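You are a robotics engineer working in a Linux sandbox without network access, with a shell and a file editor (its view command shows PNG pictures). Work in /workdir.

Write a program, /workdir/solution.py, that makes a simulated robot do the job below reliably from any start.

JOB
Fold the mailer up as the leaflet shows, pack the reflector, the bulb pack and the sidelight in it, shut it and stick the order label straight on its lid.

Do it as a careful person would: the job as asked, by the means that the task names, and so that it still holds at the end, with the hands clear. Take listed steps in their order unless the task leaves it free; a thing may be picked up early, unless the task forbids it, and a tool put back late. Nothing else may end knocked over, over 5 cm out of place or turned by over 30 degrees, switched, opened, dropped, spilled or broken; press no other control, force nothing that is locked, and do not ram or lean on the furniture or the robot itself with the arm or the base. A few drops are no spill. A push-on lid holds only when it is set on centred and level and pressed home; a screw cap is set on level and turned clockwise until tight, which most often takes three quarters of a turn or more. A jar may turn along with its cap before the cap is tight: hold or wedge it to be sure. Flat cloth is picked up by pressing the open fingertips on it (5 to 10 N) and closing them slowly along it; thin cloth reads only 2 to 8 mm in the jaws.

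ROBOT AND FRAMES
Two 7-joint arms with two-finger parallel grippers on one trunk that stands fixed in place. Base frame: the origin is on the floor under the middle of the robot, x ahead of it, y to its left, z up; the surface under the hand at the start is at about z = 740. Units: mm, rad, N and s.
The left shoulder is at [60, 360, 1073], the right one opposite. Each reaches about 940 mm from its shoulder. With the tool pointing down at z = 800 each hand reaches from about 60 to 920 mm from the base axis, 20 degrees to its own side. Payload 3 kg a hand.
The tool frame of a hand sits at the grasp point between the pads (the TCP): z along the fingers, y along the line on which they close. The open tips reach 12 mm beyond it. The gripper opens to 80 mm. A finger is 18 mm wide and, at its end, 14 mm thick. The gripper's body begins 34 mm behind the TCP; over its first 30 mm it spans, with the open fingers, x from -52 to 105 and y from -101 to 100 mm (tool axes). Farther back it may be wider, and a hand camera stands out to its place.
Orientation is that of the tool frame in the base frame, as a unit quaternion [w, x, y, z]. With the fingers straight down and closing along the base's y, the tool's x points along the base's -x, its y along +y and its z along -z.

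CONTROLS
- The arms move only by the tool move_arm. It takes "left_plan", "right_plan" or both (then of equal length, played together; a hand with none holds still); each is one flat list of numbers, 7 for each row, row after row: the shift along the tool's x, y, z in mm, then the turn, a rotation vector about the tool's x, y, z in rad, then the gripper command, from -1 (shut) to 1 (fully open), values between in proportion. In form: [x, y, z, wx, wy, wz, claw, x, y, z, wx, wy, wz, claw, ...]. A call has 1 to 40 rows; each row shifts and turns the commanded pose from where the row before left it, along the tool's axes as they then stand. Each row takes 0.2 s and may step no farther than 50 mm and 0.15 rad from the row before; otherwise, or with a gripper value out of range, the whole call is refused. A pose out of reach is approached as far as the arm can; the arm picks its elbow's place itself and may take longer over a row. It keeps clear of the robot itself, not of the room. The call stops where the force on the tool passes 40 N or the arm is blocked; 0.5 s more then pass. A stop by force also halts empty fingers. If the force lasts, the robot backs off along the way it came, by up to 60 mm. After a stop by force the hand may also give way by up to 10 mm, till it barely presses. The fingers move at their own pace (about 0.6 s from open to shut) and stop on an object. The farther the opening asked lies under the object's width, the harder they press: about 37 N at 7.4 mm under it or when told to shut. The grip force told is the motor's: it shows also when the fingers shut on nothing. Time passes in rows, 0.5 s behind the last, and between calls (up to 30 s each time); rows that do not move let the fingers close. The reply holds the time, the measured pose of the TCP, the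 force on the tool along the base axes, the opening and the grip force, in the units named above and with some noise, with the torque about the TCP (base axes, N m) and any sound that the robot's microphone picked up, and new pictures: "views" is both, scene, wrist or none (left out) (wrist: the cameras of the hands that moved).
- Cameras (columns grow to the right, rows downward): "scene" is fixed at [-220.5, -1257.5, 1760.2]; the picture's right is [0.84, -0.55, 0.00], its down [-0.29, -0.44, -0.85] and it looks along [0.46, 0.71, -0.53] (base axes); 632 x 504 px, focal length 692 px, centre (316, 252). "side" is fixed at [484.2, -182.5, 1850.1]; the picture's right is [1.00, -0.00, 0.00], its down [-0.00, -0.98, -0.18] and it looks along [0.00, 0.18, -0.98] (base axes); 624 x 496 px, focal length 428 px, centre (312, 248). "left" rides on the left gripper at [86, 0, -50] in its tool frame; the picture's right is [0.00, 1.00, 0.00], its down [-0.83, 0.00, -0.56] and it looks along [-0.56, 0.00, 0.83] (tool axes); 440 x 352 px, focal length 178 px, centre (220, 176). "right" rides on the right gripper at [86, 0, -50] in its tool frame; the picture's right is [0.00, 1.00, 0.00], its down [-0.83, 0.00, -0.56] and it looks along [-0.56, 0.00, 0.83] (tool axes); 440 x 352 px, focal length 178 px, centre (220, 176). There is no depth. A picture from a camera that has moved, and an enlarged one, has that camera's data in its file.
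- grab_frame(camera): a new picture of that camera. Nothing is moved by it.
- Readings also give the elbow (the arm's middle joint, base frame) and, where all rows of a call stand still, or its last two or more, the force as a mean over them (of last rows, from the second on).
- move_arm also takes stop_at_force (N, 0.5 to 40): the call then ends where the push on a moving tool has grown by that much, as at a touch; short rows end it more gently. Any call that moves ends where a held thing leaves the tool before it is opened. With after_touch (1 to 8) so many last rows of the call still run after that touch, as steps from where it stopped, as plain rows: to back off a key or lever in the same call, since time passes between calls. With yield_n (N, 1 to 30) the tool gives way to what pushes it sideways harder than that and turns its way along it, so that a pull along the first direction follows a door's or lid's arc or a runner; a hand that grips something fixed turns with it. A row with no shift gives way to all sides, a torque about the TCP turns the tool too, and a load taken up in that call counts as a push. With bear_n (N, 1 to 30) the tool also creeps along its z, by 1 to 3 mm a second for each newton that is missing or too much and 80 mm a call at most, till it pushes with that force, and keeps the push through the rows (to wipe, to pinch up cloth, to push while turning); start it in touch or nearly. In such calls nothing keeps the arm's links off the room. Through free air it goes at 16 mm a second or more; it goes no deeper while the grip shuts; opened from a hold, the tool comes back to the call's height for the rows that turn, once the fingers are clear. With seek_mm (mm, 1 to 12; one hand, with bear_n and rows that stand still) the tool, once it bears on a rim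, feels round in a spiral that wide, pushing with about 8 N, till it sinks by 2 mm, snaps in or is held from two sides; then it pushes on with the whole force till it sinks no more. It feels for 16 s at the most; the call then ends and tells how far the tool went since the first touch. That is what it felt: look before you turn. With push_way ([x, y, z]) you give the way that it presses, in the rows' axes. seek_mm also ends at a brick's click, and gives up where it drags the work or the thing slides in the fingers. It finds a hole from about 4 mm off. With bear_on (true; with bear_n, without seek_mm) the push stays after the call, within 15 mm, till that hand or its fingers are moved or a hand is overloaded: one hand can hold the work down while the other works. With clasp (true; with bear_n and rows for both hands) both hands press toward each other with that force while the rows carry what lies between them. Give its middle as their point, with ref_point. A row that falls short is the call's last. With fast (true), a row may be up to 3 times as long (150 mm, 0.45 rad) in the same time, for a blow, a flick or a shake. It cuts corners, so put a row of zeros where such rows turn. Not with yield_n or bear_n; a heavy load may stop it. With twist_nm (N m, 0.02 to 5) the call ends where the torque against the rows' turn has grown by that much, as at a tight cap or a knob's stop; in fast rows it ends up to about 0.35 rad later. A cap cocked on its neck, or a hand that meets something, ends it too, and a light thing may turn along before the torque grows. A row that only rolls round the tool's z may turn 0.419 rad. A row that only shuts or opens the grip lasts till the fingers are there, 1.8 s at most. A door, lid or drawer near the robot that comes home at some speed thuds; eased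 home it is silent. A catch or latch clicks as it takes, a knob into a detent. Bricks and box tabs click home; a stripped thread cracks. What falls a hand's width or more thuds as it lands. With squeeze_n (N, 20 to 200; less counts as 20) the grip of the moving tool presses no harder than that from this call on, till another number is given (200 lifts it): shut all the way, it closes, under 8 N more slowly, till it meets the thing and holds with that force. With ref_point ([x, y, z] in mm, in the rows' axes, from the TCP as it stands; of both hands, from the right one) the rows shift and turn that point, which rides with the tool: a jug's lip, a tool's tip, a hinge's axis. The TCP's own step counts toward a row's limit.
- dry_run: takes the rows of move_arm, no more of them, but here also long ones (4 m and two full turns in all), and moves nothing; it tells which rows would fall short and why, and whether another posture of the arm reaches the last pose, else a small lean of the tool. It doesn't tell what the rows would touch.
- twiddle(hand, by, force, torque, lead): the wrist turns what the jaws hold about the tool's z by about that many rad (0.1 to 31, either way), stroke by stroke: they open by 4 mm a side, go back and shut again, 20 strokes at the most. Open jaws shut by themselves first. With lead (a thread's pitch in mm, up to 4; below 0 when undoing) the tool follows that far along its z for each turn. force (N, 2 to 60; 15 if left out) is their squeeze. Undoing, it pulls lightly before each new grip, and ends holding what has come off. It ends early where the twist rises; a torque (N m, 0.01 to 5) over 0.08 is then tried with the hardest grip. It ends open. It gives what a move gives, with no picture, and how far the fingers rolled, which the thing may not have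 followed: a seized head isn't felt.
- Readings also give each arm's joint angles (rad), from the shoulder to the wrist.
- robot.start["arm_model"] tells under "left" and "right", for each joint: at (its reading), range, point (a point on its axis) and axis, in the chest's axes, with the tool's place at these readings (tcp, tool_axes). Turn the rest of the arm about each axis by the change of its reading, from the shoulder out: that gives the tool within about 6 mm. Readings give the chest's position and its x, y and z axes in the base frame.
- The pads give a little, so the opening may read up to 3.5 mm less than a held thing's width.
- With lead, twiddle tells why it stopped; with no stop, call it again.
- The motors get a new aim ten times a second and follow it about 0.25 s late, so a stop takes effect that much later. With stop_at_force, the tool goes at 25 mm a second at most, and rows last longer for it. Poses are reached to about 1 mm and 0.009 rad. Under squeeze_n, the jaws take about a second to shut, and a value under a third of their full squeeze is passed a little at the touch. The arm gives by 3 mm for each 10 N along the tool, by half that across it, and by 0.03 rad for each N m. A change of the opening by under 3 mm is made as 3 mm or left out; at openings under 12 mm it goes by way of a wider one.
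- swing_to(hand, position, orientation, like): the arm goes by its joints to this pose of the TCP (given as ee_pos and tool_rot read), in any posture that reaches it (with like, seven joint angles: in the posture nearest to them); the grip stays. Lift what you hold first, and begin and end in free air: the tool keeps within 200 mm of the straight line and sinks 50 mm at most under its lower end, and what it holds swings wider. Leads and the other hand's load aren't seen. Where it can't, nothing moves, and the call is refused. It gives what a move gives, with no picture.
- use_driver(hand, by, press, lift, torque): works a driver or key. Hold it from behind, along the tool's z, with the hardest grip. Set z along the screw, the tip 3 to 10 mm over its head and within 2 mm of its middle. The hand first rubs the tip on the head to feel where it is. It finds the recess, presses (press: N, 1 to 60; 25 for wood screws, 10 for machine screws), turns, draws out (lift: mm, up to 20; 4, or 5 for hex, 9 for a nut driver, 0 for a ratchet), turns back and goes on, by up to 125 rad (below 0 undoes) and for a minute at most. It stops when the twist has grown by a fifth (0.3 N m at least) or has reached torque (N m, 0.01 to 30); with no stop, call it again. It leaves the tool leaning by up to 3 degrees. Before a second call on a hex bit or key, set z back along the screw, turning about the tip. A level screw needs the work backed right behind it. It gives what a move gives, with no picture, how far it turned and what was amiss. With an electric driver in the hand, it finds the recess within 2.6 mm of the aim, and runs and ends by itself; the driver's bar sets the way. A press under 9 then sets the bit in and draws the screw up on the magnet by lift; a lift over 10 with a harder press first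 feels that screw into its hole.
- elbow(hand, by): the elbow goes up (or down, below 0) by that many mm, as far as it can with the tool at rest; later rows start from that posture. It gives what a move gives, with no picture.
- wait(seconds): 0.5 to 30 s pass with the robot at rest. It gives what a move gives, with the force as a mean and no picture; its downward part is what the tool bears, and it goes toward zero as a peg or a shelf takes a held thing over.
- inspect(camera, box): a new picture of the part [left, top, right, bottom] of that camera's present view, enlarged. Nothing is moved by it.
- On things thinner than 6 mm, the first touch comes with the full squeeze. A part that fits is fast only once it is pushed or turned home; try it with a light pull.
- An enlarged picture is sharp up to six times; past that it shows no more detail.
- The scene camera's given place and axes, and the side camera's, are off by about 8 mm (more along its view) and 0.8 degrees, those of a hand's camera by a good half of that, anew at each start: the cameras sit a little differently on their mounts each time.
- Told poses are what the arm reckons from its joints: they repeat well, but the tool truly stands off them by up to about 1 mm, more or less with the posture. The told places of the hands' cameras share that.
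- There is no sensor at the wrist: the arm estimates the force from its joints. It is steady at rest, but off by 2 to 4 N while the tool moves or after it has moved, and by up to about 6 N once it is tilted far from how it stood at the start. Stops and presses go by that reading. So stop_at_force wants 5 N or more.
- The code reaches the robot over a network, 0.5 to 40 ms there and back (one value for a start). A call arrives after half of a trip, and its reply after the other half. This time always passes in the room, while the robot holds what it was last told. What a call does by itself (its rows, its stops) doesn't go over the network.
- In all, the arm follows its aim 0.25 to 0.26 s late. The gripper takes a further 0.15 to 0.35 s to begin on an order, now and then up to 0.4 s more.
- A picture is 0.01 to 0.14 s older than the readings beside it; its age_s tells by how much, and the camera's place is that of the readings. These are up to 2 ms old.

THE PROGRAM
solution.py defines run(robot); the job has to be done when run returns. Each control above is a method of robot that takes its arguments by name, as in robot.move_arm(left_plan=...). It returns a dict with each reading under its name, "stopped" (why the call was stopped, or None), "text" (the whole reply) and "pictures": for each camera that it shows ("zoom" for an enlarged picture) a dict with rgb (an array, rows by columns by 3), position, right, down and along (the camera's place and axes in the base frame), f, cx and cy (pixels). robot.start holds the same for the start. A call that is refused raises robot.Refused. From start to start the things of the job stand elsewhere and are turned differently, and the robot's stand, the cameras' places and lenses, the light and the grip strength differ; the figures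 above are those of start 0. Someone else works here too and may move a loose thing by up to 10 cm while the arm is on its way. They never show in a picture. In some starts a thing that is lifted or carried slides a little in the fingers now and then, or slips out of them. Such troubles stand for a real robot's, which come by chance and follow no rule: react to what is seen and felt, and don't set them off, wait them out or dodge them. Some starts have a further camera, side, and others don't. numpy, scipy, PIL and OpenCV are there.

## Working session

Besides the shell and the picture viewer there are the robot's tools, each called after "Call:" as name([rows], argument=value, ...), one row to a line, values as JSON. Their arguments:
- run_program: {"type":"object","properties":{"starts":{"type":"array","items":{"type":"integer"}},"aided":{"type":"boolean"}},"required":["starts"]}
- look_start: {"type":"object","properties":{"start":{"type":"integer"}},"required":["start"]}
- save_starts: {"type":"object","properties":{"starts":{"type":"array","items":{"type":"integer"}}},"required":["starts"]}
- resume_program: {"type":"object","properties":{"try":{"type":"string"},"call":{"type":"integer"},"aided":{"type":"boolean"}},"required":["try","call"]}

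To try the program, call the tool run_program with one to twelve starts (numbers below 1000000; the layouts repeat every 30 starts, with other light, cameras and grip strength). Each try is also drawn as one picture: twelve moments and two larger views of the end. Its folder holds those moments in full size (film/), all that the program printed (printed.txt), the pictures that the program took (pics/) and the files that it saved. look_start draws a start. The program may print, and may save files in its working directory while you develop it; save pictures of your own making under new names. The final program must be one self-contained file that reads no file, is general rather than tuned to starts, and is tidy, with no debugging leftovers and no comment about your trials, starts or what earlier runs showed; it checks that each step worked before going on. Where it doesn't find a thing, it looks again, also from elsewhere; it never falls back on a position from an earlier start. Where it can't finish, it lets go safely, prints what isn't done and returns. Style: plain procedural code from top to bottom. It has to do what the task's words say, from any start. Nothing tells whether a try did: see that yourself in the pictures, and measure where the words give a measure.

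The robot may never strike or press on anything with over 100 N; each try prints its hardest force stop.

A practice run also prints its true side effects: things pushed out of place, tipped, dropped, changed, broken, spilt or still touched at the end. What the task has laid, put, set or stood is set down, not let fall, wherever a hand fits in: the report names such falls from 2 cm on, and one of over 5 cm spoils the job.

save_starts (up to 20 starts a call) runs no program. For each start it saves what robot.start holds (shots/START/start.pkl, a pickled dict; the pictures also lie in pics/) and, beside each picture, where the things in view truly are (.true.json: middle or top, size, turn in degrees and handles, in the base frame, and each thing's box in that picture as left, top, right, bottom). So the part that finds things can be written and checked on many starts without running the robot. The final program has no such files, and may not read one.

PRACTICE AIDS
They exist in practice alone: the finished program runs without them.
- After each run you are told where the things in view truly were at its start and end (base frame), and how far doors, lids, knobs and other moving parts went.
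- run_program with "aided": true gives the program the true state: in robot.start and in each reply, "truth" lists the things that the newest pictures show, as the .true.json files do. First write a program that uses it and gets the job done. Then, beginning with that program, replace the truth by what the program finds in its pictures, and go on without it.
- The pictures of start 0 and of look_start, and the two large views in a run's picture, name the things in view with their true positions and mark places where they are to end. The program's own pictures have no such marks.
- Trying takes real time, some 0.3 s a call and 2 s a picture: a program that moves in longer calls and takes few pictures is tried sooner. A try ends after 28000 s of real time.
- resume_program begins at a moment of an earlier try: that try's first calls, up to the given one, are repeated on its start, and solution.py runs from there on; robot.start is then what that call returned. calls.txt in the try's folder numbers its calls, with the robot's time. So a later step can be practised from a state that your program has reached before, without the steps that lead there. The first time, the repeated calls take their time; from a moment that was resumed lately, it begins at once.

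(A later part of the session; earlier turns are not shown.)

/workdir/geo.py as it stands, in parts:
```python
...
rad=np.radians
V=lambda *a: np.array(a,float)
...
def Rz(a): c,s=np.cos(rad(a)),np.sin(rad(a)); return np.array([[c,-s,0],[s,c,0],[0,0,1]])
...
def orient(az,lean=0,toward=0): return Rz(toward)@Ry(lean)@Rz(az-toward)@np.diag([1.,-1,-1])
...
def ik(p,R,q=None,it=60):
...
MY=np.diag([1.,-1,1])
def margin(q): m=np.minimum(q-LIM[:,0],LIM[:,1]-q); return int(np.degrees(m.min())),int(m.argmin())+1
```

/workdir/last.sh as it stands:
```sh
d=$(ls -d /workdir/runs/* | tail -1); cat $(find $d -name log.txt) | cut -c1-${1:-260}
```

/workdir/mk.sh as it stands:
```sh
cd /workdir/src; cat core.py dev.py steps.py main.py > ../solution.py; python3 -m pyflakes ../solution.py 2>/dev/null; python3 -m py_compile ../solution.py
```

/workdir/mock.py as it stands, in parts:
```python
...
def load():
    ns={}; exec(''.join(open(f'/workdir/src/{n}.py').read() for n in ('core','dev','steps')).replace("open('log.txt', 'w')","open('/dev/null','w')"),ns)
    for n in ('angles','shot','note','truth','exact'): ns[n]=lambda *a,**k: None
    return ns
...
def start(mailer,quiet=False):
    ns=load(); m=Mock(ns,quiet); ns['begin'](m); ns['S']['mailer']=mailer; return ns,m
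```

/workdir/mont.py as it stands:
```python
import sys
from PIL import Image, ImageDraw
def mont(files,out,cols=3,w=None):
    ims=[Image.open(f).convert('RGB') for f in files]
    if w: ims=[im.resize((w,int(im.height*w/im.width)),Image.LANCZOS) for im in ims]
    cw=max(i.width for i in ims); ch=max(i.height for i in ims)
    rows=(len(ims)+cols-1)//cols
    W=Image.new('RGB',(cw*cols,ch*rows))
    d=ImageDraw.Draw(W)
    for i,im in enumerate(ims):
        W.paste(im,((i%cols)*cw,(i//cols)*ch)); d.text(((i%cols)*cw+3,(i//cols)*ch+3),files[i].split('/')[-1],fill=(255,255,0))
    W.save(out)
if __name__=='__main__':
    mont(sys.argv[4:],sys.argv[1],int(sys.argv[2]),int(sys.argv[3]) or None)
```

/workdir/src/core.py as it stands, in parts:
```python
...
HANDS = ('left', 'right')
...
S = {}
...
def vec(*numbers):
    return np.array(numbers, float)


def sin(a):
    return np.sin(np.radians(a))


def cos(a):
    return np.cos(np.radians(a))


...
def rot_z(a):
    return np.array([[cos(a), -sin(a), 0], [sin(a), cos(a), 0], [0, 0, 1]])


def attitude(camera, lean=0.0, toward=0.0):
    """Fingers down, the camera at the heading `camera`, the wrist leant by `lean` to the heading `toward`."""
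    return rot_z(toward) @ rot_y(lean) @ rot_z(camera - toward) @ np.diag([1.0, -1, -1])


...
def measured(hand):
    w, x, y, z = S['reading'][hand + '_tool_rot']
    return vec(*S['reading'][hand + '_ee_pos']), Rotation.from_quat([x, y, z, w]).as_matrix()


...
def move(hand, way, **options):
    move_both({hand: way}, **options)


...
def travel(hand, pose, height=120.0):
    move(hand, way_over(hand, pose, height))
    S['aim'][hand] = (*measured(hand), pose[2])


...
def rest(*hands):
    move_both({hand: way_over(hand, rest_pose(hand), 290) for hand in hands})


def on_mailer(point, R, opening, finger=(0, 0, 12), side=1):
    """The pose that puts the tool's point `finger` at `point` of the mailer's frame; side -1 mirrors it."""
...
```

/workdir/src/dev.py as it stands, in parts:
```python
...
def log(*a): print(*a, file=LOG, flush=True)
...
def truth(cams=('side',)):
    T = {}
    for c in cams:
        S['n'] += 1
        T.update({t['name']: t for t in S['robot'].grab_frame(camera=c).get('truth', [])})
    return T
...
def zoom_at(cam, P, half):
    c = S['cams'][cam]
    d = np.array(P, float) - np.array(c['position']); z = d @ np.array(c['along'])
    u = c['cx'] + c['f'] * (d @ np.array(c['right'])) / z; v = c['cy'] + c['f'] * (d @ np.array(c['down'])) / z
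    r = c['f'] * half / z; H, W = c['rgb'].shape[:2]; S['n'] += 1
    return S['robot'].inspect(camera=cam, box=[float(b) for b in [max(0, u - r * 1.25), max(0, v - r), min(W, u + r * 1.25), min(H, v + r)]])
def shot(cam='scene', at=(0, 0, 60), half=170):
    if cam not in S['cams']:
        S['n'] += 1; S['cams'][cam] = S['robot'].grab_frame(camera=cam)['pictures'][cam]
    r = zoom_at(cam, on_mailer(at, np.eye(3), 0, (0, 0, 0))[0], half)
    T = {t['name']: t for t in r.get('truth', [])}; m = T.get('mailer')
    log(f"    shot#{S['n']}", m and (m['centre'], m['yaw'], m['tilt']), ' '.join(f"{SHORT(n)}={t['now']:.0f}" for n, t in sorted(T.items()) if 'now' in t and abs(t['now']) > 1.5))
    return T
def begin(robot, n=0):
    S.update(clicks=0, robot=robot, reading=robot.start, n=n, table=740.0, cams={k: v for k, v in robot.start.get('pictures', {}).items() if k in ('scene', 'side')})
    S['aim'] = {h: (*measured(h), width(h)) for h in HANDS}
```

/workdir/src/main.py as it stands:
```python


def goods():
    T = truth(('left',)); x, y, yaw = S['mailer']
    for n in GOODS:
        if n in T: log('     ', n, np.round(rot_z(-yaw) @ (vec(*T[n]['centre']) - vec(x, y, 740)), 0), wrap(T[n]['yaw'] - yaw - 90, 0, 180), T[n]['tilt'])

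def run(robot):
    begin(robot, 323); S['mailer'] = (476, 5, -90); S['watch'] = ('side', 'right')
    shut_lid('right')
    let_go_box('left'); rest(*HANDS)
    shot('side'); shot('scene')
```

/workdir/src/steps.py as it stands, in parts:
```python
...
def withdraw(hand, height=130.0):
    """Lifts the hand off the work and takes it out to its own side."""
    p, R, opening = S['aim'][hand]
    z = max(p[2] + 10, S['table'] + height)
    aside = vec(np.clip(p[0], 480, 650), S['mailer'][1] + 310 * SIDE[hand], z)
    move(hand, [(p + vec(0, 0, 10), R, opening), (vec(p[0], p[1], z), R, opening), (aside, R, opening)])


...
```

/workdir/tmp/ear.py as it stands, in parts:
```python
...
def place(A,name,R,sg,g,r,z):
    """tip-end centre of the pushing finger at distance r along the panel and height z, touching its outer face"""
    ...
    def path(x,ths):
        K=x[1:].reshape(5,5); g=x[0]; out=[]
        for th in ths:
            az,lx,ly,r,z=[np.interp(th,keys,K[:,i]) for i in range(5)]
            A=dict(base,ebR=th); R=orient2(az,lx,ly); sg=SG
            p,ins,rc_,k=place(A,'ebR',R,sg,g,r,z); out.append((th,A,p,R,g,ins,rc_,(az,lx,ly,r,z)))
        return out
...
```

View /workdir/tmp/a.png

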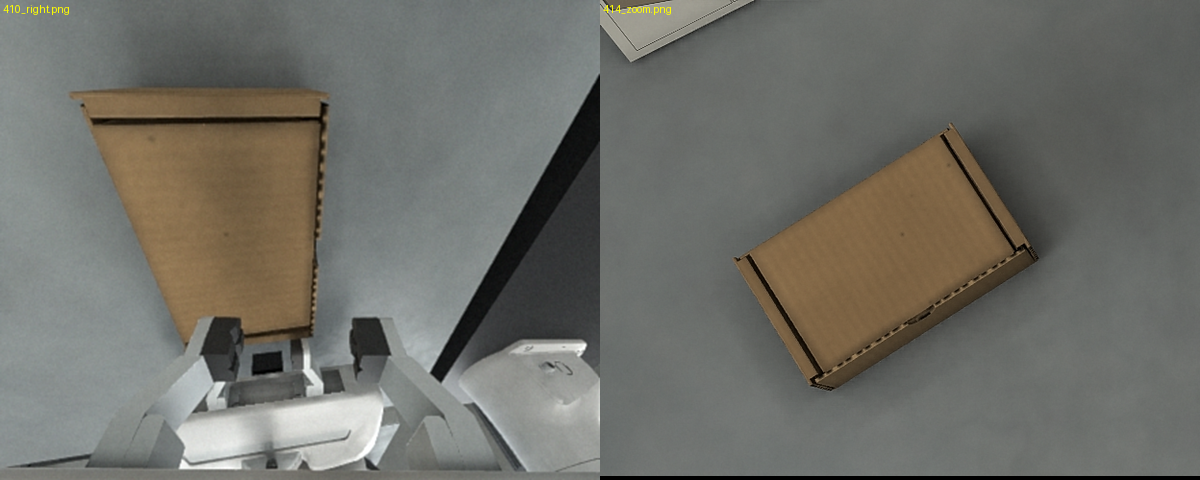

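```bash
cd /workdir && python3 - <<'EOF'
m=open('src/main.py').read()
m=m[:m.index('def run')]+'''def run(robot):
    begin(robot, 350); S['mailer'] = (476, 5, -91); S['watch'] = ('side', 'right')
    def see(P, half):
        S['n'] += 1; S['cams']['right'] = robot.grab_frame(camera='right')['pictures']['right']; zoom_at('right', P, half)
    travel('right', (vec(400, -556, 740 + 130), attitude(195), 80), 200); see((354, -568, 816), 60)
    travel('right', (vec(380, -470, 740 + 140), attitude(105, 30, 105), 80), 200); see((354, -568, 806), 60)
    travel('right', (vec(380, -470, 740 + 90), attitude(105, 45, 105), 80), 100); see((354, -568, 806), 60)
    rest('right')
    S['n'] += 1; S['cams']['side'] = robot.grab_frame(camera='side')['pictures']['side']
    robot.inspect(camera='side', box=[190, 50, 290, 130])
'''
open('src/main.py','w').write(m)
EOF
sh mk.sh
```

```text
(no output)
```

Call:
resume_program(try="044_start14", call=350, aided=true)

```text
start 14: the program ran to its end; ended at 609 s after 12 calls; force stops 0; side effects: none; picture: runs/045_start14/film.png
truly, at the start (base frame, mm): mailer middle [422.0, -136.0, 741.0], turned 14.0 degrees; reflector middle [491.0, 263.0, 748.0], turned -117.0 degrees; mailer inside top [421.0, -132.0, 743.0], turned 14.0 degrees; bulb pack middle [568.0, 80.0, 748.0], turned 176.0 degrees; sidelight middle [398.0, 197.0, 748.0], turned -158.0 degrees; order label middle [354.0, -568.0, 816.0], turned -75.0 degrees; mailer front wall middle [441.0, -216.0, 741.0], turned to 0.0 degrees (shut 90.0, open 0.0); mailer left front ear middle [337.0, -241.0, 741.0], turned to -0.0 degrees (shut 90.0, open 0.0); mailer right front ear middle [545.0, -190.0, 741.0], turned to -0.0 degrees (shut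 90.0, open 0.0); mailer left outer wall middle [305.0, -165.0, 741.0], turned to -0.0 degrees (shut 90.0, open 0.0); label feeder middle [406.0, -554.0, 777.0], turned -75.0 degrees; mailer left wall top middle [271.0, -173.0, 741.0], turned to -0.0 degrees (shut 90.0, open 0.0); mailer right outer wall middle [538.0, -108.0, 741.0], turned to -0.0 degrees (shut 90.0, open 0.0); mailer left inner wall middle [238.0, -181.0, 741.0], turned to -0.0 degrees (shut 90.0, open 0.0); mailer right wall top middle [572.0, -99.0, 741.0], turned to -0.0 degrees (shut 90.0, open 0.0); mailer back wall middle [402.0, -55.0, 741.0], turned to -0.0 degrees (shut 90.0, open 0.0)
truly, at the end (base frame, mm): mailer middle [476.0, 5.0, 741.0], turned -91.0 degrees; reflector middle [479.0, 50.0, 751.0], turned 0.0 degrees; mailer inside top [480.0, 5.0, 743.0], turned -91.0 degrees; bulb pack middle [482.0, 9.0, 751.0], turned 179.0 degrees; sidelight middle [480.0, -40.0, 751.0], turned 179.0 degrees; order label middle [354.0, -568.0, 816.0], turned -75.0 degrees; label feeder middle [406.0, -554.0, 777.0], turned -75.0 degrees; mailer left wall top middle [477.0, 90.0, 804.0], turned to 91.0 degrees (shut 90.0, open 0.0); mailer right wall top middle [476.0, -80.0, 805.0], turned to 87.6 degrees (shut 90.0, open 0.0); mailer left outer wall middle [477.0, 93.0, 773.0], turned to 89.6 degrees (shut 90.0, open 0.0); mailer left inner wall middle [477.0, 86.0, 774.0], turned to 88.3 degrees (shut 90.0, open 0.0); mailer left lid wing middle [478.0, 81.0, 779.0], turned to 93.2 degrees (shut 90.0, open 0.0); mailer right outer wall middle [476.0, -84.0, 773.0], turned to 89.6 degrees (shut 90.0, open 0.0); mailer right front ear middle [446.0, -80.0, 772.0], turned to 89.4 degrees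 (shut 90.0, open 0.0); mailer right inner wall middle [476.0, -77.0, 774.0], turned to 91.8 degrees (shut 90.0, open 0.0); mailer right lid wing middle [477.0, -73.0, 779.0], turned to 89.1 degrees (shut 90.0, open 0.0)
truly, parts that move: mailer front wall turns from 90 (shut) to 0 (open) degrees: 0 at the start, 0 to 89.6 on the way, 89.2 at the end; mailer left front ear turns from 90 (shut) to 0 (open) degrees: -0 at the start, -0 to 89.4 on the way, 89.4 at the end; mailer right front ear turns from 90 (shut) to 0 (open) degrees: -0 at the start, -0 to 89.4 on the way, 89.4 at the end; mailer left outer wall turns from 90 (shut) to 0 (open) degrees: -0 at the start, -0 to 89.6 on the way, 89.6 at the end; mailer left wall top turns from 90 (shut) to 0 (open) degrees: -0 at the start, -0 to 91 on the way, 91 at the end; mailer right outer wall turns from 90 (shut) to 0 (open) degrees: -0 at the start, -0 to 89.6 on the way, 89.6 at the end; mailer left inner wall turns from 90 (shut) to 0 (open) degrees: -0 at the start, -0 to 88.4 on the way, 88.3 at the end; mailer right wall top turns from 90 (shut) to 0 (open) degrees: -0 at the start, -0 to 87.6 on the way, 87.6 at the end
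```

```bash
cd /workdir && sh last.sh | tail -42; d=$(ls -d runs/* | tail -1); python3 mont.py tmp/a.png 2 620 $(ls $d/pics/*zoom.png | tail -4)
```

```text
#351 t596 r p 564 -66 119 e -1.8 0.2 -1.4 F 3 -0 2 w80 
#354 t603 r p 482 -86 129 e 0.8 0.2 0.8 F 3 0 -0 w80 
#357 t605 r p 484 -85 82 e 0.4 -0.8 -0.2 F 4 -1 -1 w80 
#360 t609 r p 406 1 277 e -1.1 0.3 0.6 F 1 -1 1 w80 
```

View /workdir/tmp/a.png

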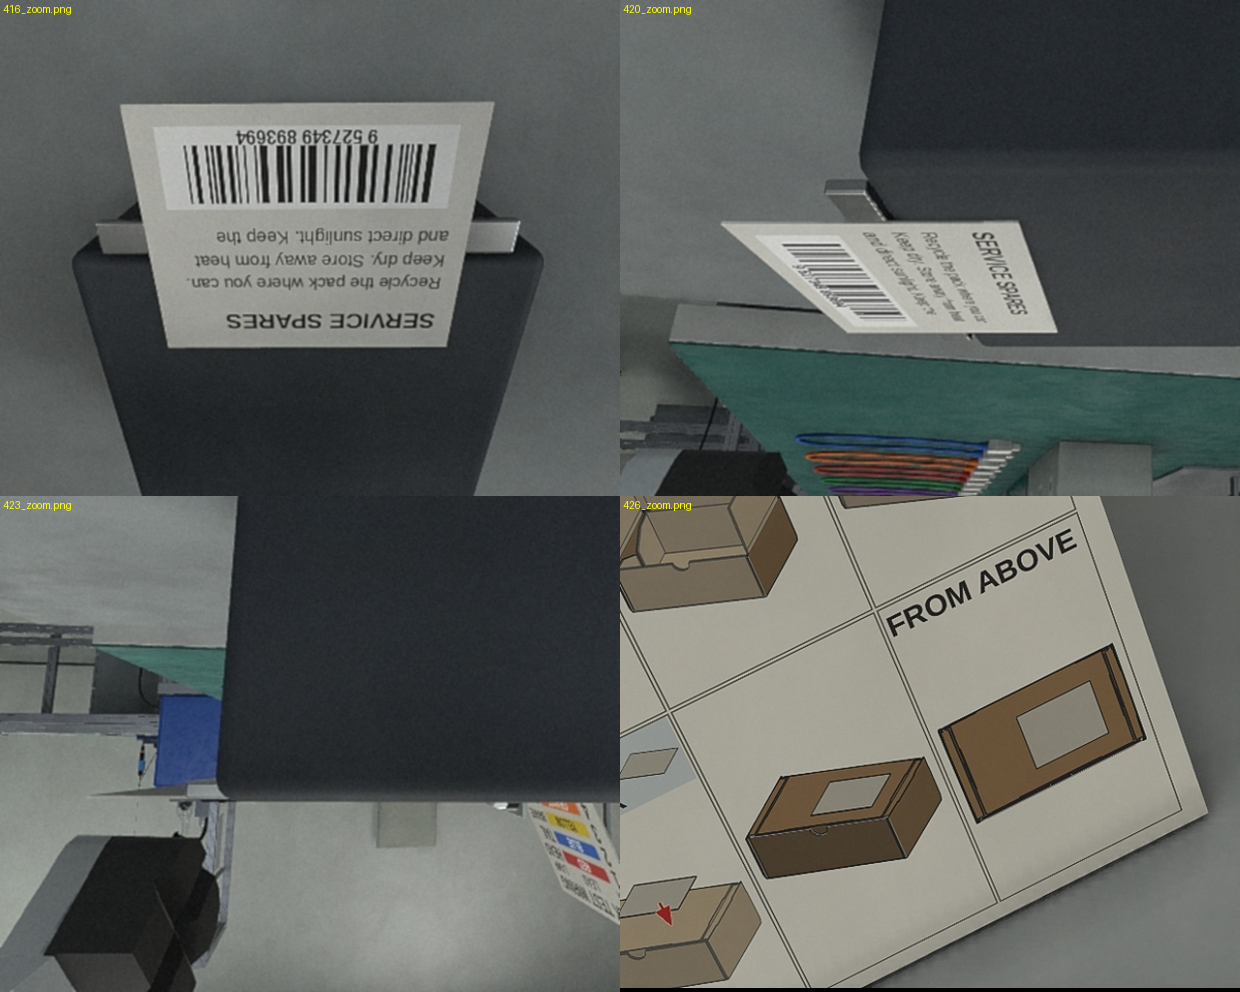

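```bash
cd /workdir && python3 - <<'EOF'
import cv2, numpy as np
for B,L in (([(938,729),(1112,644),(1146,739),(977,823)],[(1016,715),(1090,680),(1109,733),(1036,768)]),([(268,329),(425,399),(380,503),(224,432)],[(318,380),(386,410),(363,467),(295,437)])):
    H=cv2.getPerspectiveTransform(np.float32(B),np.float32([(-89.7,53),(89.7,53),(89.7,-53),(-89.7,-53)]))
    P=cv2.perspectiveTransform(np.float32([L]),H)[0]; print(P.round(0).tolist(),P.mean(0))
EOF
ls shots/*/pics/*side.png | tr '\n' ' '; cat shots/14/pics/*side.true.json | head -c 300; grep -l leaflet shots/*/pics/*.true.json | head -3
```

```text
[[-18.0, 31.0], [59.0, 30.0], [58.0, -29.0], [-19.0, -28.0]] [20.00155    0.6143513]
[[-20.0, 28.0], [57.0, 29.0], [59.0, -29.0], [-19.0, -30.0]] [19.210104   -0.31057453]
shots/0/pics/000_side.png shots/1/pics/000_side.png shots/10/pics/000_side.png shots/11/pics/000_side.png shots/12/pics/000_side.png shots/13/pics/000_side.png shots/14/pics/000_side.png shots/15/pics/000_side.png shots/16/pics/000_side.png shots/17/pics/000_side.png shots/18/pics/000_side.png shots/19/pics/000_side.png shots/2/pics/000_side.png shots/3/pics/000_side.png shots/4/pics/000_side.png shots/5/pics/000_side.png shots/6/pics/000_side.png shots/7/pics/000_side.png shots/8/pics/000_side.png shots/9/pics/000_side.png {"time_s": 0.0, "things": [{"name": "mailer", "centre": [422.0, -136.0, 741.0], "size": [176.0, 103.0, 3.0], "yaw": 14.0, "tilt": 0, "foot_top_z": [740.0, 743.0], "box": [234, 192, 321, 276]}, {"name": "reflector", "centre": [491.0, 263.0, 748.0], "size": [90.0, 36.0, 16.0], "yaw": -117.0, "tilt": 0shots/15/pics/000_left.true.json
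shots/15/pics/000_right.true.json
shots/15/pics/000_scene.true.json
```

```bash
cd /workdir && cat > tmp/t7.py <<'EOF'
import sys,json,glob; sys.path.insert(0,'/workdir')
from geo import *
for n in range(20):
    T={}
    for f in glob.glob(f'/workdir/shots/{n}/pics/*.true.json'):
        for t in json.load(open(f))['things']: T[t['name']]=t
    if 'order label' not in T: print(n,'none'); continue
    L=T['order label']; h=L['yaw']+90; out=[]
    for beta in (30,45):
      for cam in (90,-90):
        R=orient(h+cam,90-beta,h+180); p=V(*L['centre'])-29*V(np.cos(rad(h)),np.sin(rad(h)),0)
        q=None
        for t in np.linspace(0,1,6):
            Rt=orient(180+(h+cam+(360 if cam<0 else 0)-180)*t,(90-beta)*t,h+180); pt=V(470,-400,1030)*(1-t)+p*t
            q,e,P=ik(MY@pt,MY@Rt@MY,q,25)
        out.append((beta,cam,round(e),margin(q),round(P[5][2]-740)))
    print(n,L['centre'],L['yaw'],out)
EOF
python3 tmp/t7.py
```

```text
0 [521.0, -353.0, 816.0] -121.0 [(30, 90, 173, (0, 6), 124), (30, -90, 0, (20, 4), 254), (45, 90, 41, (0, 6), 169), (45, -90, 0, (24, 4), 280)]
1 [385.0, -580.0, 816.0] -52.0 [(30, 90, 0, (26, 4), 253), (30, -90, 231, (0, 7), 253), (45, 90, 0, (23, 4), 280), (45, -90, 194, (0, 7), 279)]
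2 [614.0, -418.0, 816.0] -87.0 [(30, 90, 2, (0, 5), 252), (30, -90, 47, (0, 5), 197), (45, 90, 0, (15, 5), 268), (45, -90, 0, (17, 5), 225)]
3 [497.0, -510.0, 816.0] -90.0 [(30, 90, 0, (14, 5), 255), (30, -90, 203, (0, 6), 177), (45, 90, 141, (0, 6), 210), (45, -90, 135, (0, 6), 203)]
4 [445.0, -419.0, 816.0] -70.0 [(30, 90, 0, (9, 4), 255), (30, -90, 275, (0, 7), 255), (45, 90, 0, (12, 4), 283), (45, -90, 228, (0, 7), 282)]
5 [519.0, -300.0, 816.0] -99.0 [(30, 90, 422, (0, 6), 150), (30, -90, 235, (0, 6), 193), (45, 90, 168, (0, 6), 174), (45, -90, 166, (0, 6), 208)]
6 [562.0, -411.0, 816.0] -88.0 [(30, 90, 22, (0, 5), 253), (30, -90, 389, (0, 6), 146), (45, 90, 201, (0, 6), 198), (45, -90, 196, (0, 6), 195)]
7 [422.0, -600.0, 816.0] -77.0 [(30, 90, 0, (21, 4), 254), (30, -90, 77, (0, 7), 234), (45, 90, 0, (22, 4), 280), (45, -90, 177, (0, 7), 278)]
8 [429.0, -435.0, 816.0] -97.0 [(30, 90, 452, (0, 4), 155), (30, -90, 472, (0, 4), 156), (45, 90, 290, (0, 4), 183), (45, -90, 290, (0, 4), 183)]
9 [424.0, -430.0, 816.0] -84.0 [(30, 90, 0, (3, 4), 256), (30, -90, 210, (0, 4), 177), (45, 90, 199, (0, 4), 219), (45, -90, 190, (0, 4), 209)]
10 [470.0, -412.0, 816.0] -118.0 [(30, 90, 372, (0, 6), 159), (30, -90, 0, (10, 4), 255), (45, 90, 194, (0, 6), 181), (45, -90, 0, (15, 4), 282)]
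11 [534.0, -407.0, 816.0] -114.0 [(30, 90, 321, (0, 6), 140), (30, -90, 0, (13, 5), 254), (45, 90, 138, (0, 6), 173), (45, -90, 0, (19, 5), 279)]
12 [361.0, -458.0, 816.0] -97.0 [(30, 90, 149, (0, 4), 170), (30, -90, 264, (0, 4), 140), (45, 90, 225, (0, 4), 202), (45, -90, 249, (0, 4), 171)]
13 [521.0, -472.0, 816.0] -78.0 [(30, 90, 0, (21, 4), 255), (30, -90, 9, (0, 5), 213), (45, 90, 0, (26, 4), 281), (45, -90, 0, (13, 7), 239)]
14 [354.0, -568.0, 816.0] -75.0 [(30, 90, 0, (12, 4), 255), (30, -90, 271, (0, 7), 255), (45, 90, 0, (11, 4), 282), (45, -90, 227, (0, 7), 282)]
15 [388.0, -410.0, 816.0] -114.0 [(30, 90, 486, (0, 4), 155), (30, -90, 130, (0, 4), 179), (45, 90, 314, (0, 4), 182), (45, -90, 187, (0, 4), 211)]
16 [369.0, -465.0, 816.0] -117.0 [(30, 90, 522, (0, 4), 158), (30, -90, 87, (0, 4), 267), (45, 90, 321, (0, 4), 180), (45, -90, 262, (0, 4), 205)]
17 [474.0, -350.0, 816.0] -71.0 [(30, 90, 0, (10, 4), 256), (30, -90, 212, (0, 7), 253), (45, 90, 0, (13, 5), 283), (45, -90, 0, (7, 4), 235)]
18 [542.0, -474.0, 816.0] -70.0 [(30, 90, 0, (27, 4), 254), (30, -90, 0, (0, 7), 216), (45, 90, 0, (30, 4), 279), (45, -90, 0, (8, 7), 244)]
19 [567.0, -335.0, 816.0] -122.0 [(30, 90, 468, (0, 2), 170), (30, -90, 0, (28, 4), 252), (45, 90, 442, (0, 2), 251), (45, -90, 0, (32, 4), 277)]
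```

```bash
cd /workdir && cat > tmp/t7.py <<'EOF'
import sys,json,glob; sys.path.insert(0,'/workdir')
from geo import *
for n in range(20):
    T={}
    for f in glob.glob(f'/workdir/shots/{n}/pics/*.true.json'):
        for t in json.load(open(f))['things']: T[t['name']]=t
    L=T['order label']; out=[]
    for rel in (30,45,60,75,90):
        beta=33; h=L['yaw']+90+rel
        R=orient(h+90,90-beta,h+180); p=V(*L['centre'])+Rz(L['yaw'])@V(28,-20,0)
        q=None
        for t in np.linspace(0,1,6):
            Rt=orient(180+(h+90-180)*t,(90-beta)*t,h+180); pt=V(470,-400,1030)*(1-t)+p*t
            q,e,P=ik(MY@pt,MY@Rt@MY,q,20)
        out.append(f"{rel}:e{e:.0f} m{margin(q)} r{np.hypot(P[5][0]-60,P[5][1]-360):.0f}")
    print(n,L['centre'][:2],L['yaw'],' | '.join(out))
EOF
python3 tmp/t7.py; python3 mont.py tmp/a.png 4 400 shots/{1,7,8,12,14,15,16,3}/pics/000_side.png
```

```text
0 [521.0, -353.0] -121.0 30:e458 m(0, 6) r149 | 45:e0 m(6, 5) r306 | 60:e0 m(19, 4) r316 | 75:e0 m(22, 4) r332 | 90:e0 m(27, 4) r355
1 [385.0, -580.0] -52.0 30:e0 m(43, 4) r441 | 45:e0 m(50, 4) r473 | 60:e0 m(56, 4) r501 | 75:e0 m(61, 4) r522 | 90:e0 m(62, 2) r535
2 [614.0, -418.0] -87.0 30:e0 m(41, 4) r428 | 45:e0 m(44, 4) r446 | 60:e0 m(50, 4) r473 | 75:e0 m(57, 4) r507 | 90:e0 m(59, 2) r544
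3 [497.0, -510.0] -90.0 30:e0 m(28, 4) r364 | 45:e0 m(33, 4) r391 | 60:e0 m(39, 4) r422 | 75:e0 m(46, 4) r457 | 90:e0 m(54, 4) r492
4 [445.0, -419.0] -70.0 30:e0 m(21, 4) r327 | 45:e0 m(27, 4) r357 | 60:e0 m(33, 4) r390 | 75:e0 m(39, 4) r423 | 90:e0 m(46, 4) r453
5 [519.0, -300.0] -99.0 30:e0 m(8, 5) r314 | 45:e0 m(21, 4) r324 | 60:e0 m(24, 4) r340 | 75:e0 m(28, 4) r364 | 90:e0 m(34, 4) r393
6 [562.0, -411.0] -88.0 30:e0 m(31, 4) r381 | 45:e0 m(35, 4) r400 | 60:e0 m(40, 4) r427 | 75:e0 m(47, 4) r460 | 90:e0 m(55, 4) r495
7 [422.0, -600.0] -77.0 30:e0 m(37, 4) r409 | 45:e0 m(43, 4) r443 | 60:e0 m(51, 4) r478 | 75:e0 m(58, 4) r509 | 90:e0 m(61, 2) r536
8 [429.0, -435.0] -97.0 30:e0 m(10, 4) r264 | 45:e0 m(14, 4) r287 | 60:e0 m(19, 4) r316 | 75:e0 m(25, 4) r347 | 90:e0 m(31, 4) r379
9 [424.0, -430.0] -84.0 30:e0 m(14, 4) r285 | 45:e0 m(19, 4) r312 | 60:e0 m(24, 4) r343 | 75:e0 m(30, 4) r376 | 90:e0 m(36, 4) r407
10 [470.0, -412.0] -118.0 30:e322 m(0, 4) r174 | 45:e0 m(12, 4) r272 | 60:e0 m(15, 4) r290 | 75:e0 m(19, 4) r313 | 90:e0 m(24, 4) r342
11 [534.0, -407.0] -114.0 30:e0 m(6, 5) r323 | 45:e0 m(22, 4) r333 | 60:e0 m(25, 4) r348 | 75:e0 m(29, 4) r371 | 90:e0 m(35, 4) r399
12 [361.0, -458.0] -97.0 30:e0 m(4, 4) r229 | 45:e0 m(9, 4) r256 | 60:e0 m(14, 4) r286 | 75:e0 m(20, 4) r317 | 90:e0 m(25, 4) r348
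13 [521.0, -472.0] -78.0 30:e0 m(33, 4) r389 | 45:e0 m(38, 4) r418 | 60:e0 m(45, 4) r451 | 75:e0 m(53, 4) r487 | 90:e0 m(60, 4) r521
14 [354.0, -568.0] -75.0 30:e0 m(27, 4) r359 | 45:e0 m(33, 4) r392 | 60:e0 m(39, 4) r423 | 75:e0 m(45, 4) r451 | 90:e0 m(50, 4) r474
15 [388.0, -410.0] -114.0 30:e133 m(0, 4) r155 | 45:e0 m(1, 4) r209 | 60:e0 m(5, 4) r233 | 75:e0 m(10, 4) r261 | 90:e0 m(15, 4) r291
16 [369.0, -465.0] -117.0 30:e64 m(0, 4) r163 | 45:e0 m(3, 4) r219 | 60:e0 m(7, 4) r246 | 75:e0 m(12, 4) r275 | 90:e0 m(18, 4) r306
17 [474.0, -350.0] -71.0 30:e0 m(20, 4) r322 | 45:e0 m(25, 4) r348 | 60:e0 m(31, 4) r379 | 75:e0 m(37, 4) r413 | 90:e0 m(44, 4) r446
18 [542.0, -474.0] -70.0 30:e0 m(40, 4) r424 | 45:e0 m(46, 4) r455 | 60:e0 m(54, 4) r491 | 75:e0 m(62, 4) r527 | 90:e0 m(58, 2) r560
19 [567.0, -335.0] -122.0 30:e398 m(0, 6) r208 | 45:e0 m(2, 5) r348 | 60:e0 m(24, 5) r356 | 75:e0 m(29, 4) r369 | 90:e0 m(33, 4) r388
```

View /workdir/tmp/a.png

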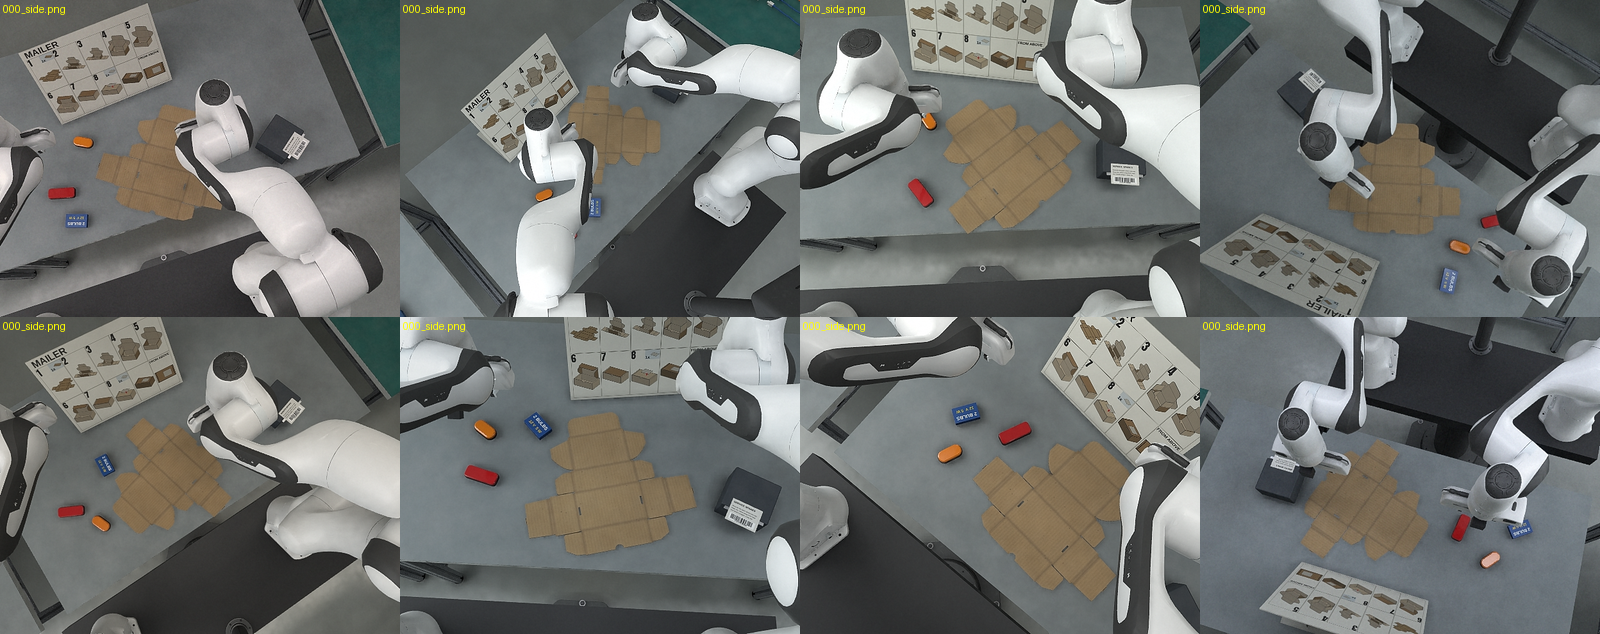

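```bash
cd /workdir && cat >> src/steps.py <<'EOF'


def label_grip(place, opening, shift=(0, 0, 0)):
    """The pinch on the near right corner of the label, which lies at `place` (x, y, z, yaw)."""
    R = rot_z(place[3]) @ attitude(270, 59, 0)
    return vec(*place[:3]) + rot_z(place[3]) @ (vec(22, -19, 0) + vec(*shift)) - 12 * R[:, 2], R, opening
EOF
python3 - <<'EOF'
m=open('src/main.py').read()
m=m[:m.index('def run')]+'''def see(cam, P, half):
    S['n'] += 1; r = S['robot'].grab_frame(camera=cam); S['cams'][cam] = r['pictures'][cam]; zoom_at(cam, P, half)
    log([t for t in r['truth'] if 'label' in t['name']])

def run(robot):
    begin(robot, 350); S['mailer'] = (476, 5, -91); S['watch'] = ('side', 'right')
    L = (354, -568, 815.5, -75)
    travel('right', label_grip(L, 30, (35, 0, 4)), 150)
    move('right', [label_grip(L, 30)], step=8); see('right', L[:3], 50)
    move('right', [label_grip(L, 0)] * 4); see('right', L[:3], 50); see('side', L[:3], 90)
    move('right', [label_grip(L, 0, (0, 0, 15))], step=3); see('right', L[:3], 50)
    move('right', [label_grip(L, 0, (0, 0, 60))], step=4); see('right', vec(*L[:3]) + vec(0, 0, 40), 60); see('side', vec(*L[:3]) + vec(0, 0, 40), 90)
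'''
open('src/main.py','w').write(m)
EOF
sh mk.sh
```

```text
(no output)
```

Call:
resume_program(try="044_start14", call=350, aided=true)

```text
start 14: the program ran to its end; ended at 605 s after 17 calls; force stops 0; side effects: sp label is still touched; picture: runs/046_start14/film.png
truly, at the start (base frame, mm): mailer middle [422.0, -136.0, 741.0], turned 14.0 degrees; reflector middle [491.0, 263.0, 748.0], turned -117.0 degrees; mailer inside top [421.0, -132.0, 743.0], turned 14.0 degrees; bulb pack middle [568.0, 80.0, 748.0], turned 176.0 degrees; sidelight middle [398.0, 197.0, 748.0], turned -158.0 degrees; order label middle [354.0, -568.0, 816.0], turned -75.0 degrees; mailer front wall middle [441.0, -216.0, 741.0], turned to 0.0 degrees (shut 90.0, open 0.0); mailer left front ear middle [337.0, -241.0, 741.0], turned to -0.0 degrees (shut 90.0, open 0.0); mailer right front ear middle [545.0, -190.0, 741.0], turned to -0.0 degrees (shut 90.0, open 0.0); mailer left outer wall middle [305.0, -165.0, 741.0], turned to -0.0 degrees (shut 90.0, open 0.0); label feeder middle [406.0, -554.0, 777.0], turned -75.0 degrees; mailer left wall top middle [271.0, -173.0, 741.0], turned to -0.0 degrees (shut 90.0, open 0.0); mailer right outer wall middle [538.0, -108.0, 741.0], turned to -0.0 degrees (shut 90.0, open 0.0); mailer left inner wall middle [238.0, -181.0, 741.0], turned to -0.0 degrees (shut 90.0, open 0.0); mailer right wall top middle [572.0, -99.0, 741.0], turned to -0.0 degrees (shut 90.0, open 0.0); mailer back wall middle [402.0, -55.0, 741.0], turned to -0.0 degrees (shut 90.0, open 0.0)
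truly, at the end (base frame, mm): order label middle [355.0, -571.0, 860.0], turned -74.0 degrees; label feeder middle [406.0, -554.0, 777.0], turned -75.0 degrees; mailer left wall top middle [477.0, 90.0, 804.0], turned to 91.0 degrees (shut 90.0, open 0.0); mailer left outer wall middle [477.0, 93.0, 773.0], turned to 89.6 degrees (shut 90.0, open 0.0); mailer left inner wall middle [477.0, 86.0, 774.0], turned to 88.3 degrees (shut 90.0, open 0.0); mailer left lid wing middle [478.0, 81.0, 779.0], turned to 93.2 degrees (shut 90.0, open 0.0)
truly, parts that move: mailer front wall turns from 90 (shut) to 0 (open) degrees: 0 at the start, 0 to 0 on the way, 0 at the end; mailer left front ear turns from 90 (shut) to 0 (open) degrees: -0 at the start, -0 to -0 on the way, -0 at the end; mailer right front ear turns from 90 (shut) to 0 (open) degrees: -0 at the start, -0 to -0 on the way, -0 at the end; mailer left outer wall turns from 90 (shut) to 0 (open) degrees: -0 at the start, -0 to 89.6 on the way, 89.6 at the end; mailer left wall top turns from 90 (shut) to 0 (open) degrees: -0 at the start, -0 to 91 on the way, 91 at the end; mailer right outer wall turns from 90 (shut) to 0 (open) degrees: -0 at the start, -0 to 89.6 on the way, 89.6 at the end; mailer left inner wall turns from 90 (shut) to 0 (open) degrees: -0 at the start, -0 to 88.3 on the way, 88.3 at the end; mailer right wall top turns from 90 (shut) to 0 (open) degrees: -0 at the start, -0 to 87.6 on the way, 87.6 at the end
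```

```bash
cd /workdir && sh last.sh 330 | tail -42; d=$(ls -d runs/* | tail -1); python3 mont.py tmp/a.png 3 480 $(ls $d/pics/*zoom.png | tail -6)
```

```text
#351 t597 r p 636 -115 80 e -0.6 0.7 -1.0 F -2 -2 1 w30 
#352 t599 r p 602 -124 75 e -0.7 -0.0 -0.0 F -2 0 0 w30 
[{'name': 'order label', 'centre': [354.0, -568.0, 816.0], 'size': [76.0, 58.0, 0.0], 'yaw': -75.0, 'tilt': 0, 'foot_top_z': [815.0, 816.0]}, {'name': 'label feeder', 'centre': [406.0, -554.0, 777.0], 'size': [120.0, 118.0, 75.0], 'yaw': -75.0, 'tilt': 0, 'foot_top_z': [740.0, 815.0]}]
#355 t600 r p 602 -125 81 e -0.5 0.7 -5.3 F -3 -3 19 w0 
[{'name': 'order label', 'centre': [353.0, -567.0, 822.0], 'size': [76.0, 58.0, 0.0], 'yaw': -75.0, 'tilt': 0, 'foot_top_z': [815.0, 828.0]}, {'name': 'label feeder', 'centre': [406.0, -554.0, 777.0], 'size': [120.0, 118.0, 75.0], 'yaw': -75.0, 'tilt': 0, 'foot_top_z': [740.0, 815.0]}]
[{'name': 'order label', 'centre': [353.0, -567.0, 822.0], 'size': [76.0, 58.0, 0.0], 'yaw': -75.0, 'tilt': 0, 'foot_top_z': [815.0, 828.0]}, {'name': 'label feeder', 'centre': [406.0, -554.0, 777.0], 'size': [120.0, 118.0, 75.0], 'yaw': -75.0, 'tilt': 0, 'foot_top_z': [740.0, 815.0]}]
#360 t602 r p 602 -124 90 e -0.4 -0.4 -0.0 F -2 1 -0 w0 
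[{'name': 'order label', 'centre': [354.0, -567.0, 826.0], 'size': [76.0, 58.0, 0.0], 'yaw': -74.0, 'tilt': 15, 'foot_top_z': [815.0, 838.0]}, {'name': 'label feeder', 'centre': [406.0, -554.0, 777.0], 'size': [120.0, 118.0, 75.0], 'yaw': -75.0, 'tilt': 0, 'foot_top_z': [740.0, 815.0]}]
#363 t605 r p 601 -124 135 e 0.2 0.1 0.1 F -1 0 -1 w0 
[{'name': 'order label', 'centre': [355.0, -571.0, 860.0], 'size': [76.0, 58.0, 0.0], 'yaw': -74.0, 'tilt': 36, 'foot_top_z': [837.0, 883.0]}, {'name': 'label feeder', 'centre': [406.0, -554.0, 777.0], 'size': [120.0, 118.0, 75.0], 'yaw': -75.0, 'tilt': 0, 'foot_top_z': [740.0, 815.0]}]
[{'name': 'order label', 'centre': [355.0, -571.0, 860.0], 'size': [76.0, 58.0, 0.0], 'yaw': -74.0, 'tilt': 36, 'foot_top_z': [837.0, 883.0]}, {'name': 'label feeder', 'centre': [406.0, -554.0, 777.0], 'size': [120.0, 118.0, 75.0], 'yaw': -75.0, 'tilt': 0, 'foot_top_z': [740.0, 815.0]}]
```

View /workdir/tmp/a.png

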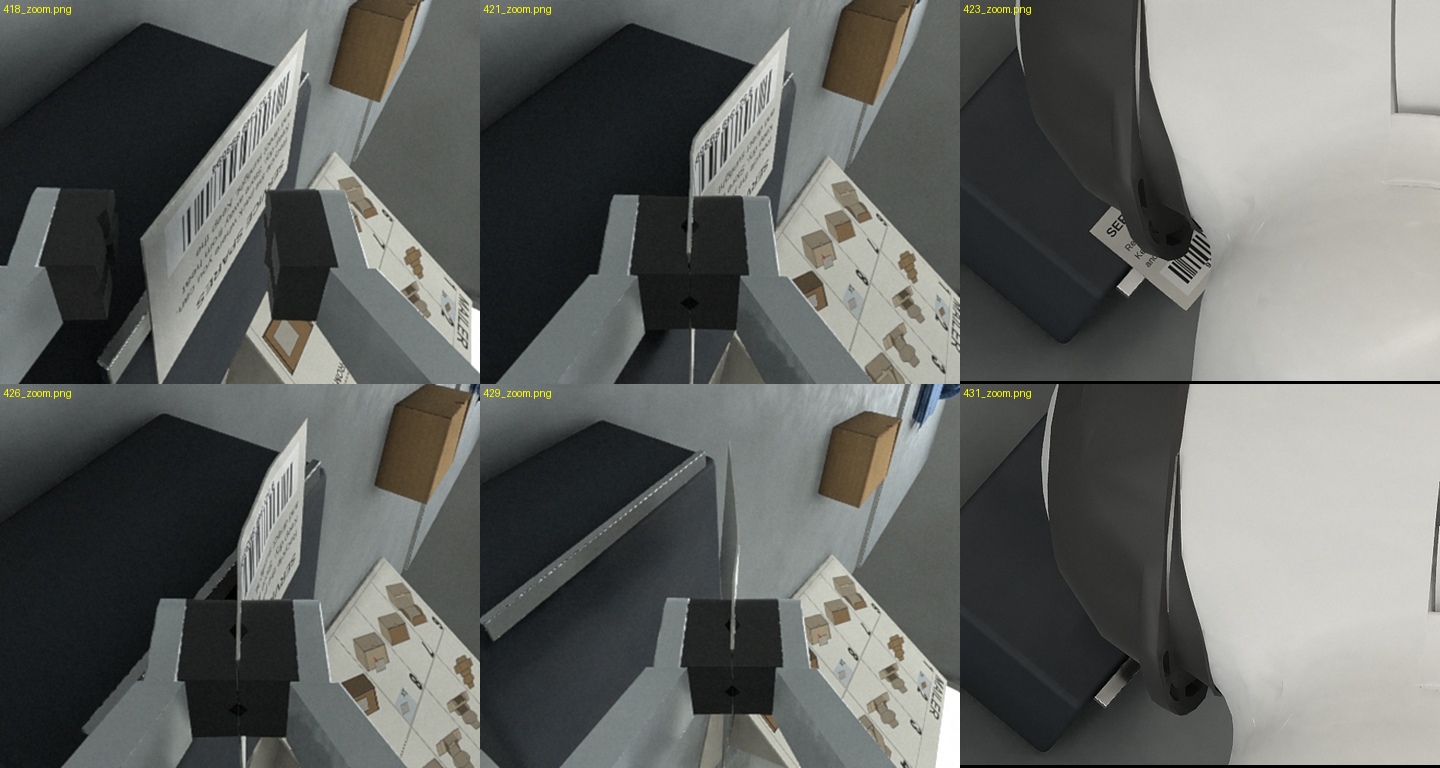

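```bash
cd /workdir && cat >> src/steps.py <<'EOF'


def stick_label():
    def held(x, z, opening=0):
        return on_mailer((x, -19, 66 + z), attitude(270, 59, 0), opening)

    def press(x, z):
        return on_mailer((x, 0, 66 + z), attitude(180, 25, 180), 12, (9, 0, 12))

    travel('right', held(30, 50), 140)
    move('right', [held(30.5, 35), held(34, 26), held(36.5, 19)], step=3)
    lab()  # DEV
    travel('left', press(-10, 20), 140)
    move('left', [press(-10, 4), press(-10, -2)], step=4)
    lab()  # DEV
    move('right', [held(36.5, 19, 13)] * 4)
    lab()  # DEV
    move('right', [held(56, 22, 13), held(80, 34, 13)], step=4)
    lab()  # DEV
    withdraw('right', 150)
    move('left', [press(52, -2), press(52, 30)], step=4)
    lab()  # DEV
    withdraw('left', 150)
    lab()  # DEV
EOF
python3 - <<'EOF'
m=open('src/main.py').read()
m=m[:m.index('def run')]+'''def lab():
    for cam in ('right',) if S['aim']['right'][0][1] > -200 else ('left',):
        S['n'] += 1; r = S['robot'].grab_frame(camera=cam); S['cams'][cam] = r['pictures'][cam]; zoom_at(cam, on_mailer((25, 0, 70), np.eye(3), 0, (0, 0, 0))[0], 50)
        x, y, yaw = S['mailer']
        for t in r['truth']:
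            if t['name'] == 'order label': log('    label', np.round(rot_z(-yaw) @ (vec(*t['centre']) - vec(x, y, 740)), 1), t['yaw'] - yaw, t['tilt'], t['foot_top_z'])

def run(robot):
    begin(robot, 363); S['mailer'] = (476, 5, -91); S['watch'] = ('side', 'right'); S['aim']['right'] = (*measured('right'), 0)
    stick_label(); rest(*HANDS); shot('side', half=100); log(truth()['order label'])
'''
open('src/main.py','w').write(m)
EOF
sh mk.sh;  cat > tmp/t5.py <<'EOF'
import sys; sys.path.insert(0,'/workdir')
import mock
ns,m=mock.start((476,4,-90)); globals().update(ns); ns['lab']=lambda:0
travel('right', label_grip((354, -568, 815.5, -75), 0, (0, 0, 60)), 150); stick_label()
EOF
python3 tmp/t5.py | tail -16
```

```text
  <module>         r n11 t3 table(73, 'b1') hands 999 arms 592 wrist 133 joint(25, 4) err 0
  stick_label      r n16 t6 table(54, 'b1') hands 999 arms 444 wrist 114 joint(21, 4) err 0
  stick_label      r n13 t10 table(23, 'b1') hands 999 arms 451 wrist 83 joint(35, 4) err 0
!!stick_label      l n15 t13 table(99, '') hands 9 arms 74 wrist 131 joint(24, 4) err 0
!!stick_label      l n6 t15 table(81, 'cam') hands 19 arms 70 wrist 109 joint(41, 4) err 0
  stick_label      r n4 t16 table(23, 'b1') hands 26 arms 70 wrist 83 joint(36, 4) err 0
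  stick_label      r n12 t19 table(24, 'b1') hands 30 arms 73 wrist 83 joint(32, 4) err 0
  withdraw         r n7 t21 table(48, 'b1') hands 51 arms 111 wrist 108 joint(27, 4) err 0
  stick_label      l n24 t26 table(81, 'cam') hands 206 arms 268 wrist 109 joint(43, 4) err 0
  withdraw         l n11 t29 table(99, '') hands 207 arms 268 wrist 151 joint(24, 4) err 0
```

Call:
resume_program(try="046_start14", call=363, aided=true)

```text
start 14: the program ran to its end; ended at 639 s after 25 calls; force stops 0; side effects: none; picture: runs/047_start14/film.png
truly, at the start (base frame, mm): mailer middle [422.0, -136.0, 741.0], turned 14.0 degrees; reflector middle [491.0, 263.0, 748.0], turned -117.0 degrees; mailer inside top [421.0, -132.0, 743.0], turned 14.0 degrees; bulb pack middle [568.0, 80.0, 748.0], turned 176.0 degrees; sidelight middle [398.0, 197.0, 748.0], turned -158.0 degrees; order label middle [354.0, -568.0, 816.0], turned -75.0 degrees; mailer front wall middle [441.0, -216.0, 741.0], turned to 0.0 degrees (shut 90.0, open 0.0); mailer left front ear middle [337.0, -241.0, 741.0], turned to -0.0 degrees (shut 90.0, open 0.0); mailer right front ear middle [545.0, -190.0, 741.0], turned to -0.0 degrees (shut 90.0, open 0.0); mailer left outer wall middle [305.0, -165.0, 741.0], turned to -0.0 degrees (shut 90.0, open 0.0); label feeder middle [406.0, -554.0, 777.0], turned -75.0 degrees; mailer left wall top middle [271.0, -173.0, 741.0], turned to -0.0 degrees (shut 90.0, open 0.0); mailer right outer wall middle [538.0, -108.0, 741.0], turned to -0.0 degrees (shut 90.0, open 0.0); mailer left inner wall middle [238.0, -181.0, 741.0], turned to -0.0 degrees (shut 90.0, open 0.0); mailer right wall top middle [572.0, -99.0, 741.0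], turned to -0.0 degrees (shut 90.0, open 0.0); mailer back wall middle [402.0, -55.0, 741.0], turned to -0.0 degrees (shut 90.0, open 0.0)
truly, at the end (base frame, mm): mailer middle [478.0, -32.0, 741.0], turned -93.0 degrees; order label middle [479.0, -50.0, 805.0], turned -92.0 degrees; label feeder middle [406.0, -554.0, 777.0], turned -75.0 degrees; mailer right wall top middle [474.0, -117.0, 805.0], turned to 87.6 degrees (shut 90.0, open 0.0); mailer right outer wall middle [474.0, -120.0, 773.0], turned to 89.6 degrees (shut 90.0, open 0.0); mailer right lid wing middle [476.0, -109.0, 780.0], turned to 89.0 degrees (shut 90.0, open 0.0); mailer right inner wall middle [474.0, -113.0, 774.0], turned to 91.8 degrees (shut 90.0, open 0.0); mailer right front ear middle [445.0, -115.0, 772.0], turned to 89.4 degrees (shut 90.0, open 0.0); mailer left wall top middle [482.0, 54.0, 804.0], turned to 91.0 degrees (shut 90.0, open 0.0); mailer left outer wall middle [483.0, 57.0, 773.0], turned to 89.6 degrees (shut 90.0, open 0.0); mailer left front ear middle [453.0, 55.0, 772.0], turned to 89.4 degrees (shut 90.0, open 0.0); mailer lid middle [479.0, -32.0, 803.0], turned to 90.7 degrees (shut 90.0, open 0.0); mailer left inner wall middle [482.0, 50.0, 774.0], turned to 88.3 degrees (shut 90.0, open 0.0); mailer left lid wing middle [483.0, 44.0, 780.0], turned to 93.1 degrees (shut 90.0, open 0.0)
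truly, parts that move: mailer front wall turns from 90 (shut) to 0 (open) degrees: 0 at the start, 0 to 89.3 on the way, 89.3 at the end; mailer left front ear turns from 90 (shut) to 0 (open) degrees: -0 at the start, -0 to 89.4 on the way, 89.4 at the end; mailer right front ear turns from 90 (shut) to 0 (open) degrees: -0 at the start, -0 to 89.4 on the way, 89.4 at the end; mailer left outer wall turns from 90 (shut) to 0 (open) degrees: -0 at the start, -0 to 89.6 on the way, 89.6 at the end; mailer left wall top turns from 90 (shut) to 0 (open) degrees: -0 at the start, -0 to 91 on the way, 91 at the end; mailer right outer wall turns from 90 (shut) to 0 (open) degrees: -0 at the start, -0 to 89.6 on the way, 89.6 at the end; mailer left inner wall turns from 90 (shut) to 0 (open) degrees: -0 at the start, -0 to 88.3 on the way, 88.3 at the end; mailer right wall top turns from 90 (shut) to 0 (open) degrees: -0 at the start, -0 to 87.6 on the way, 87.6 at the end
```

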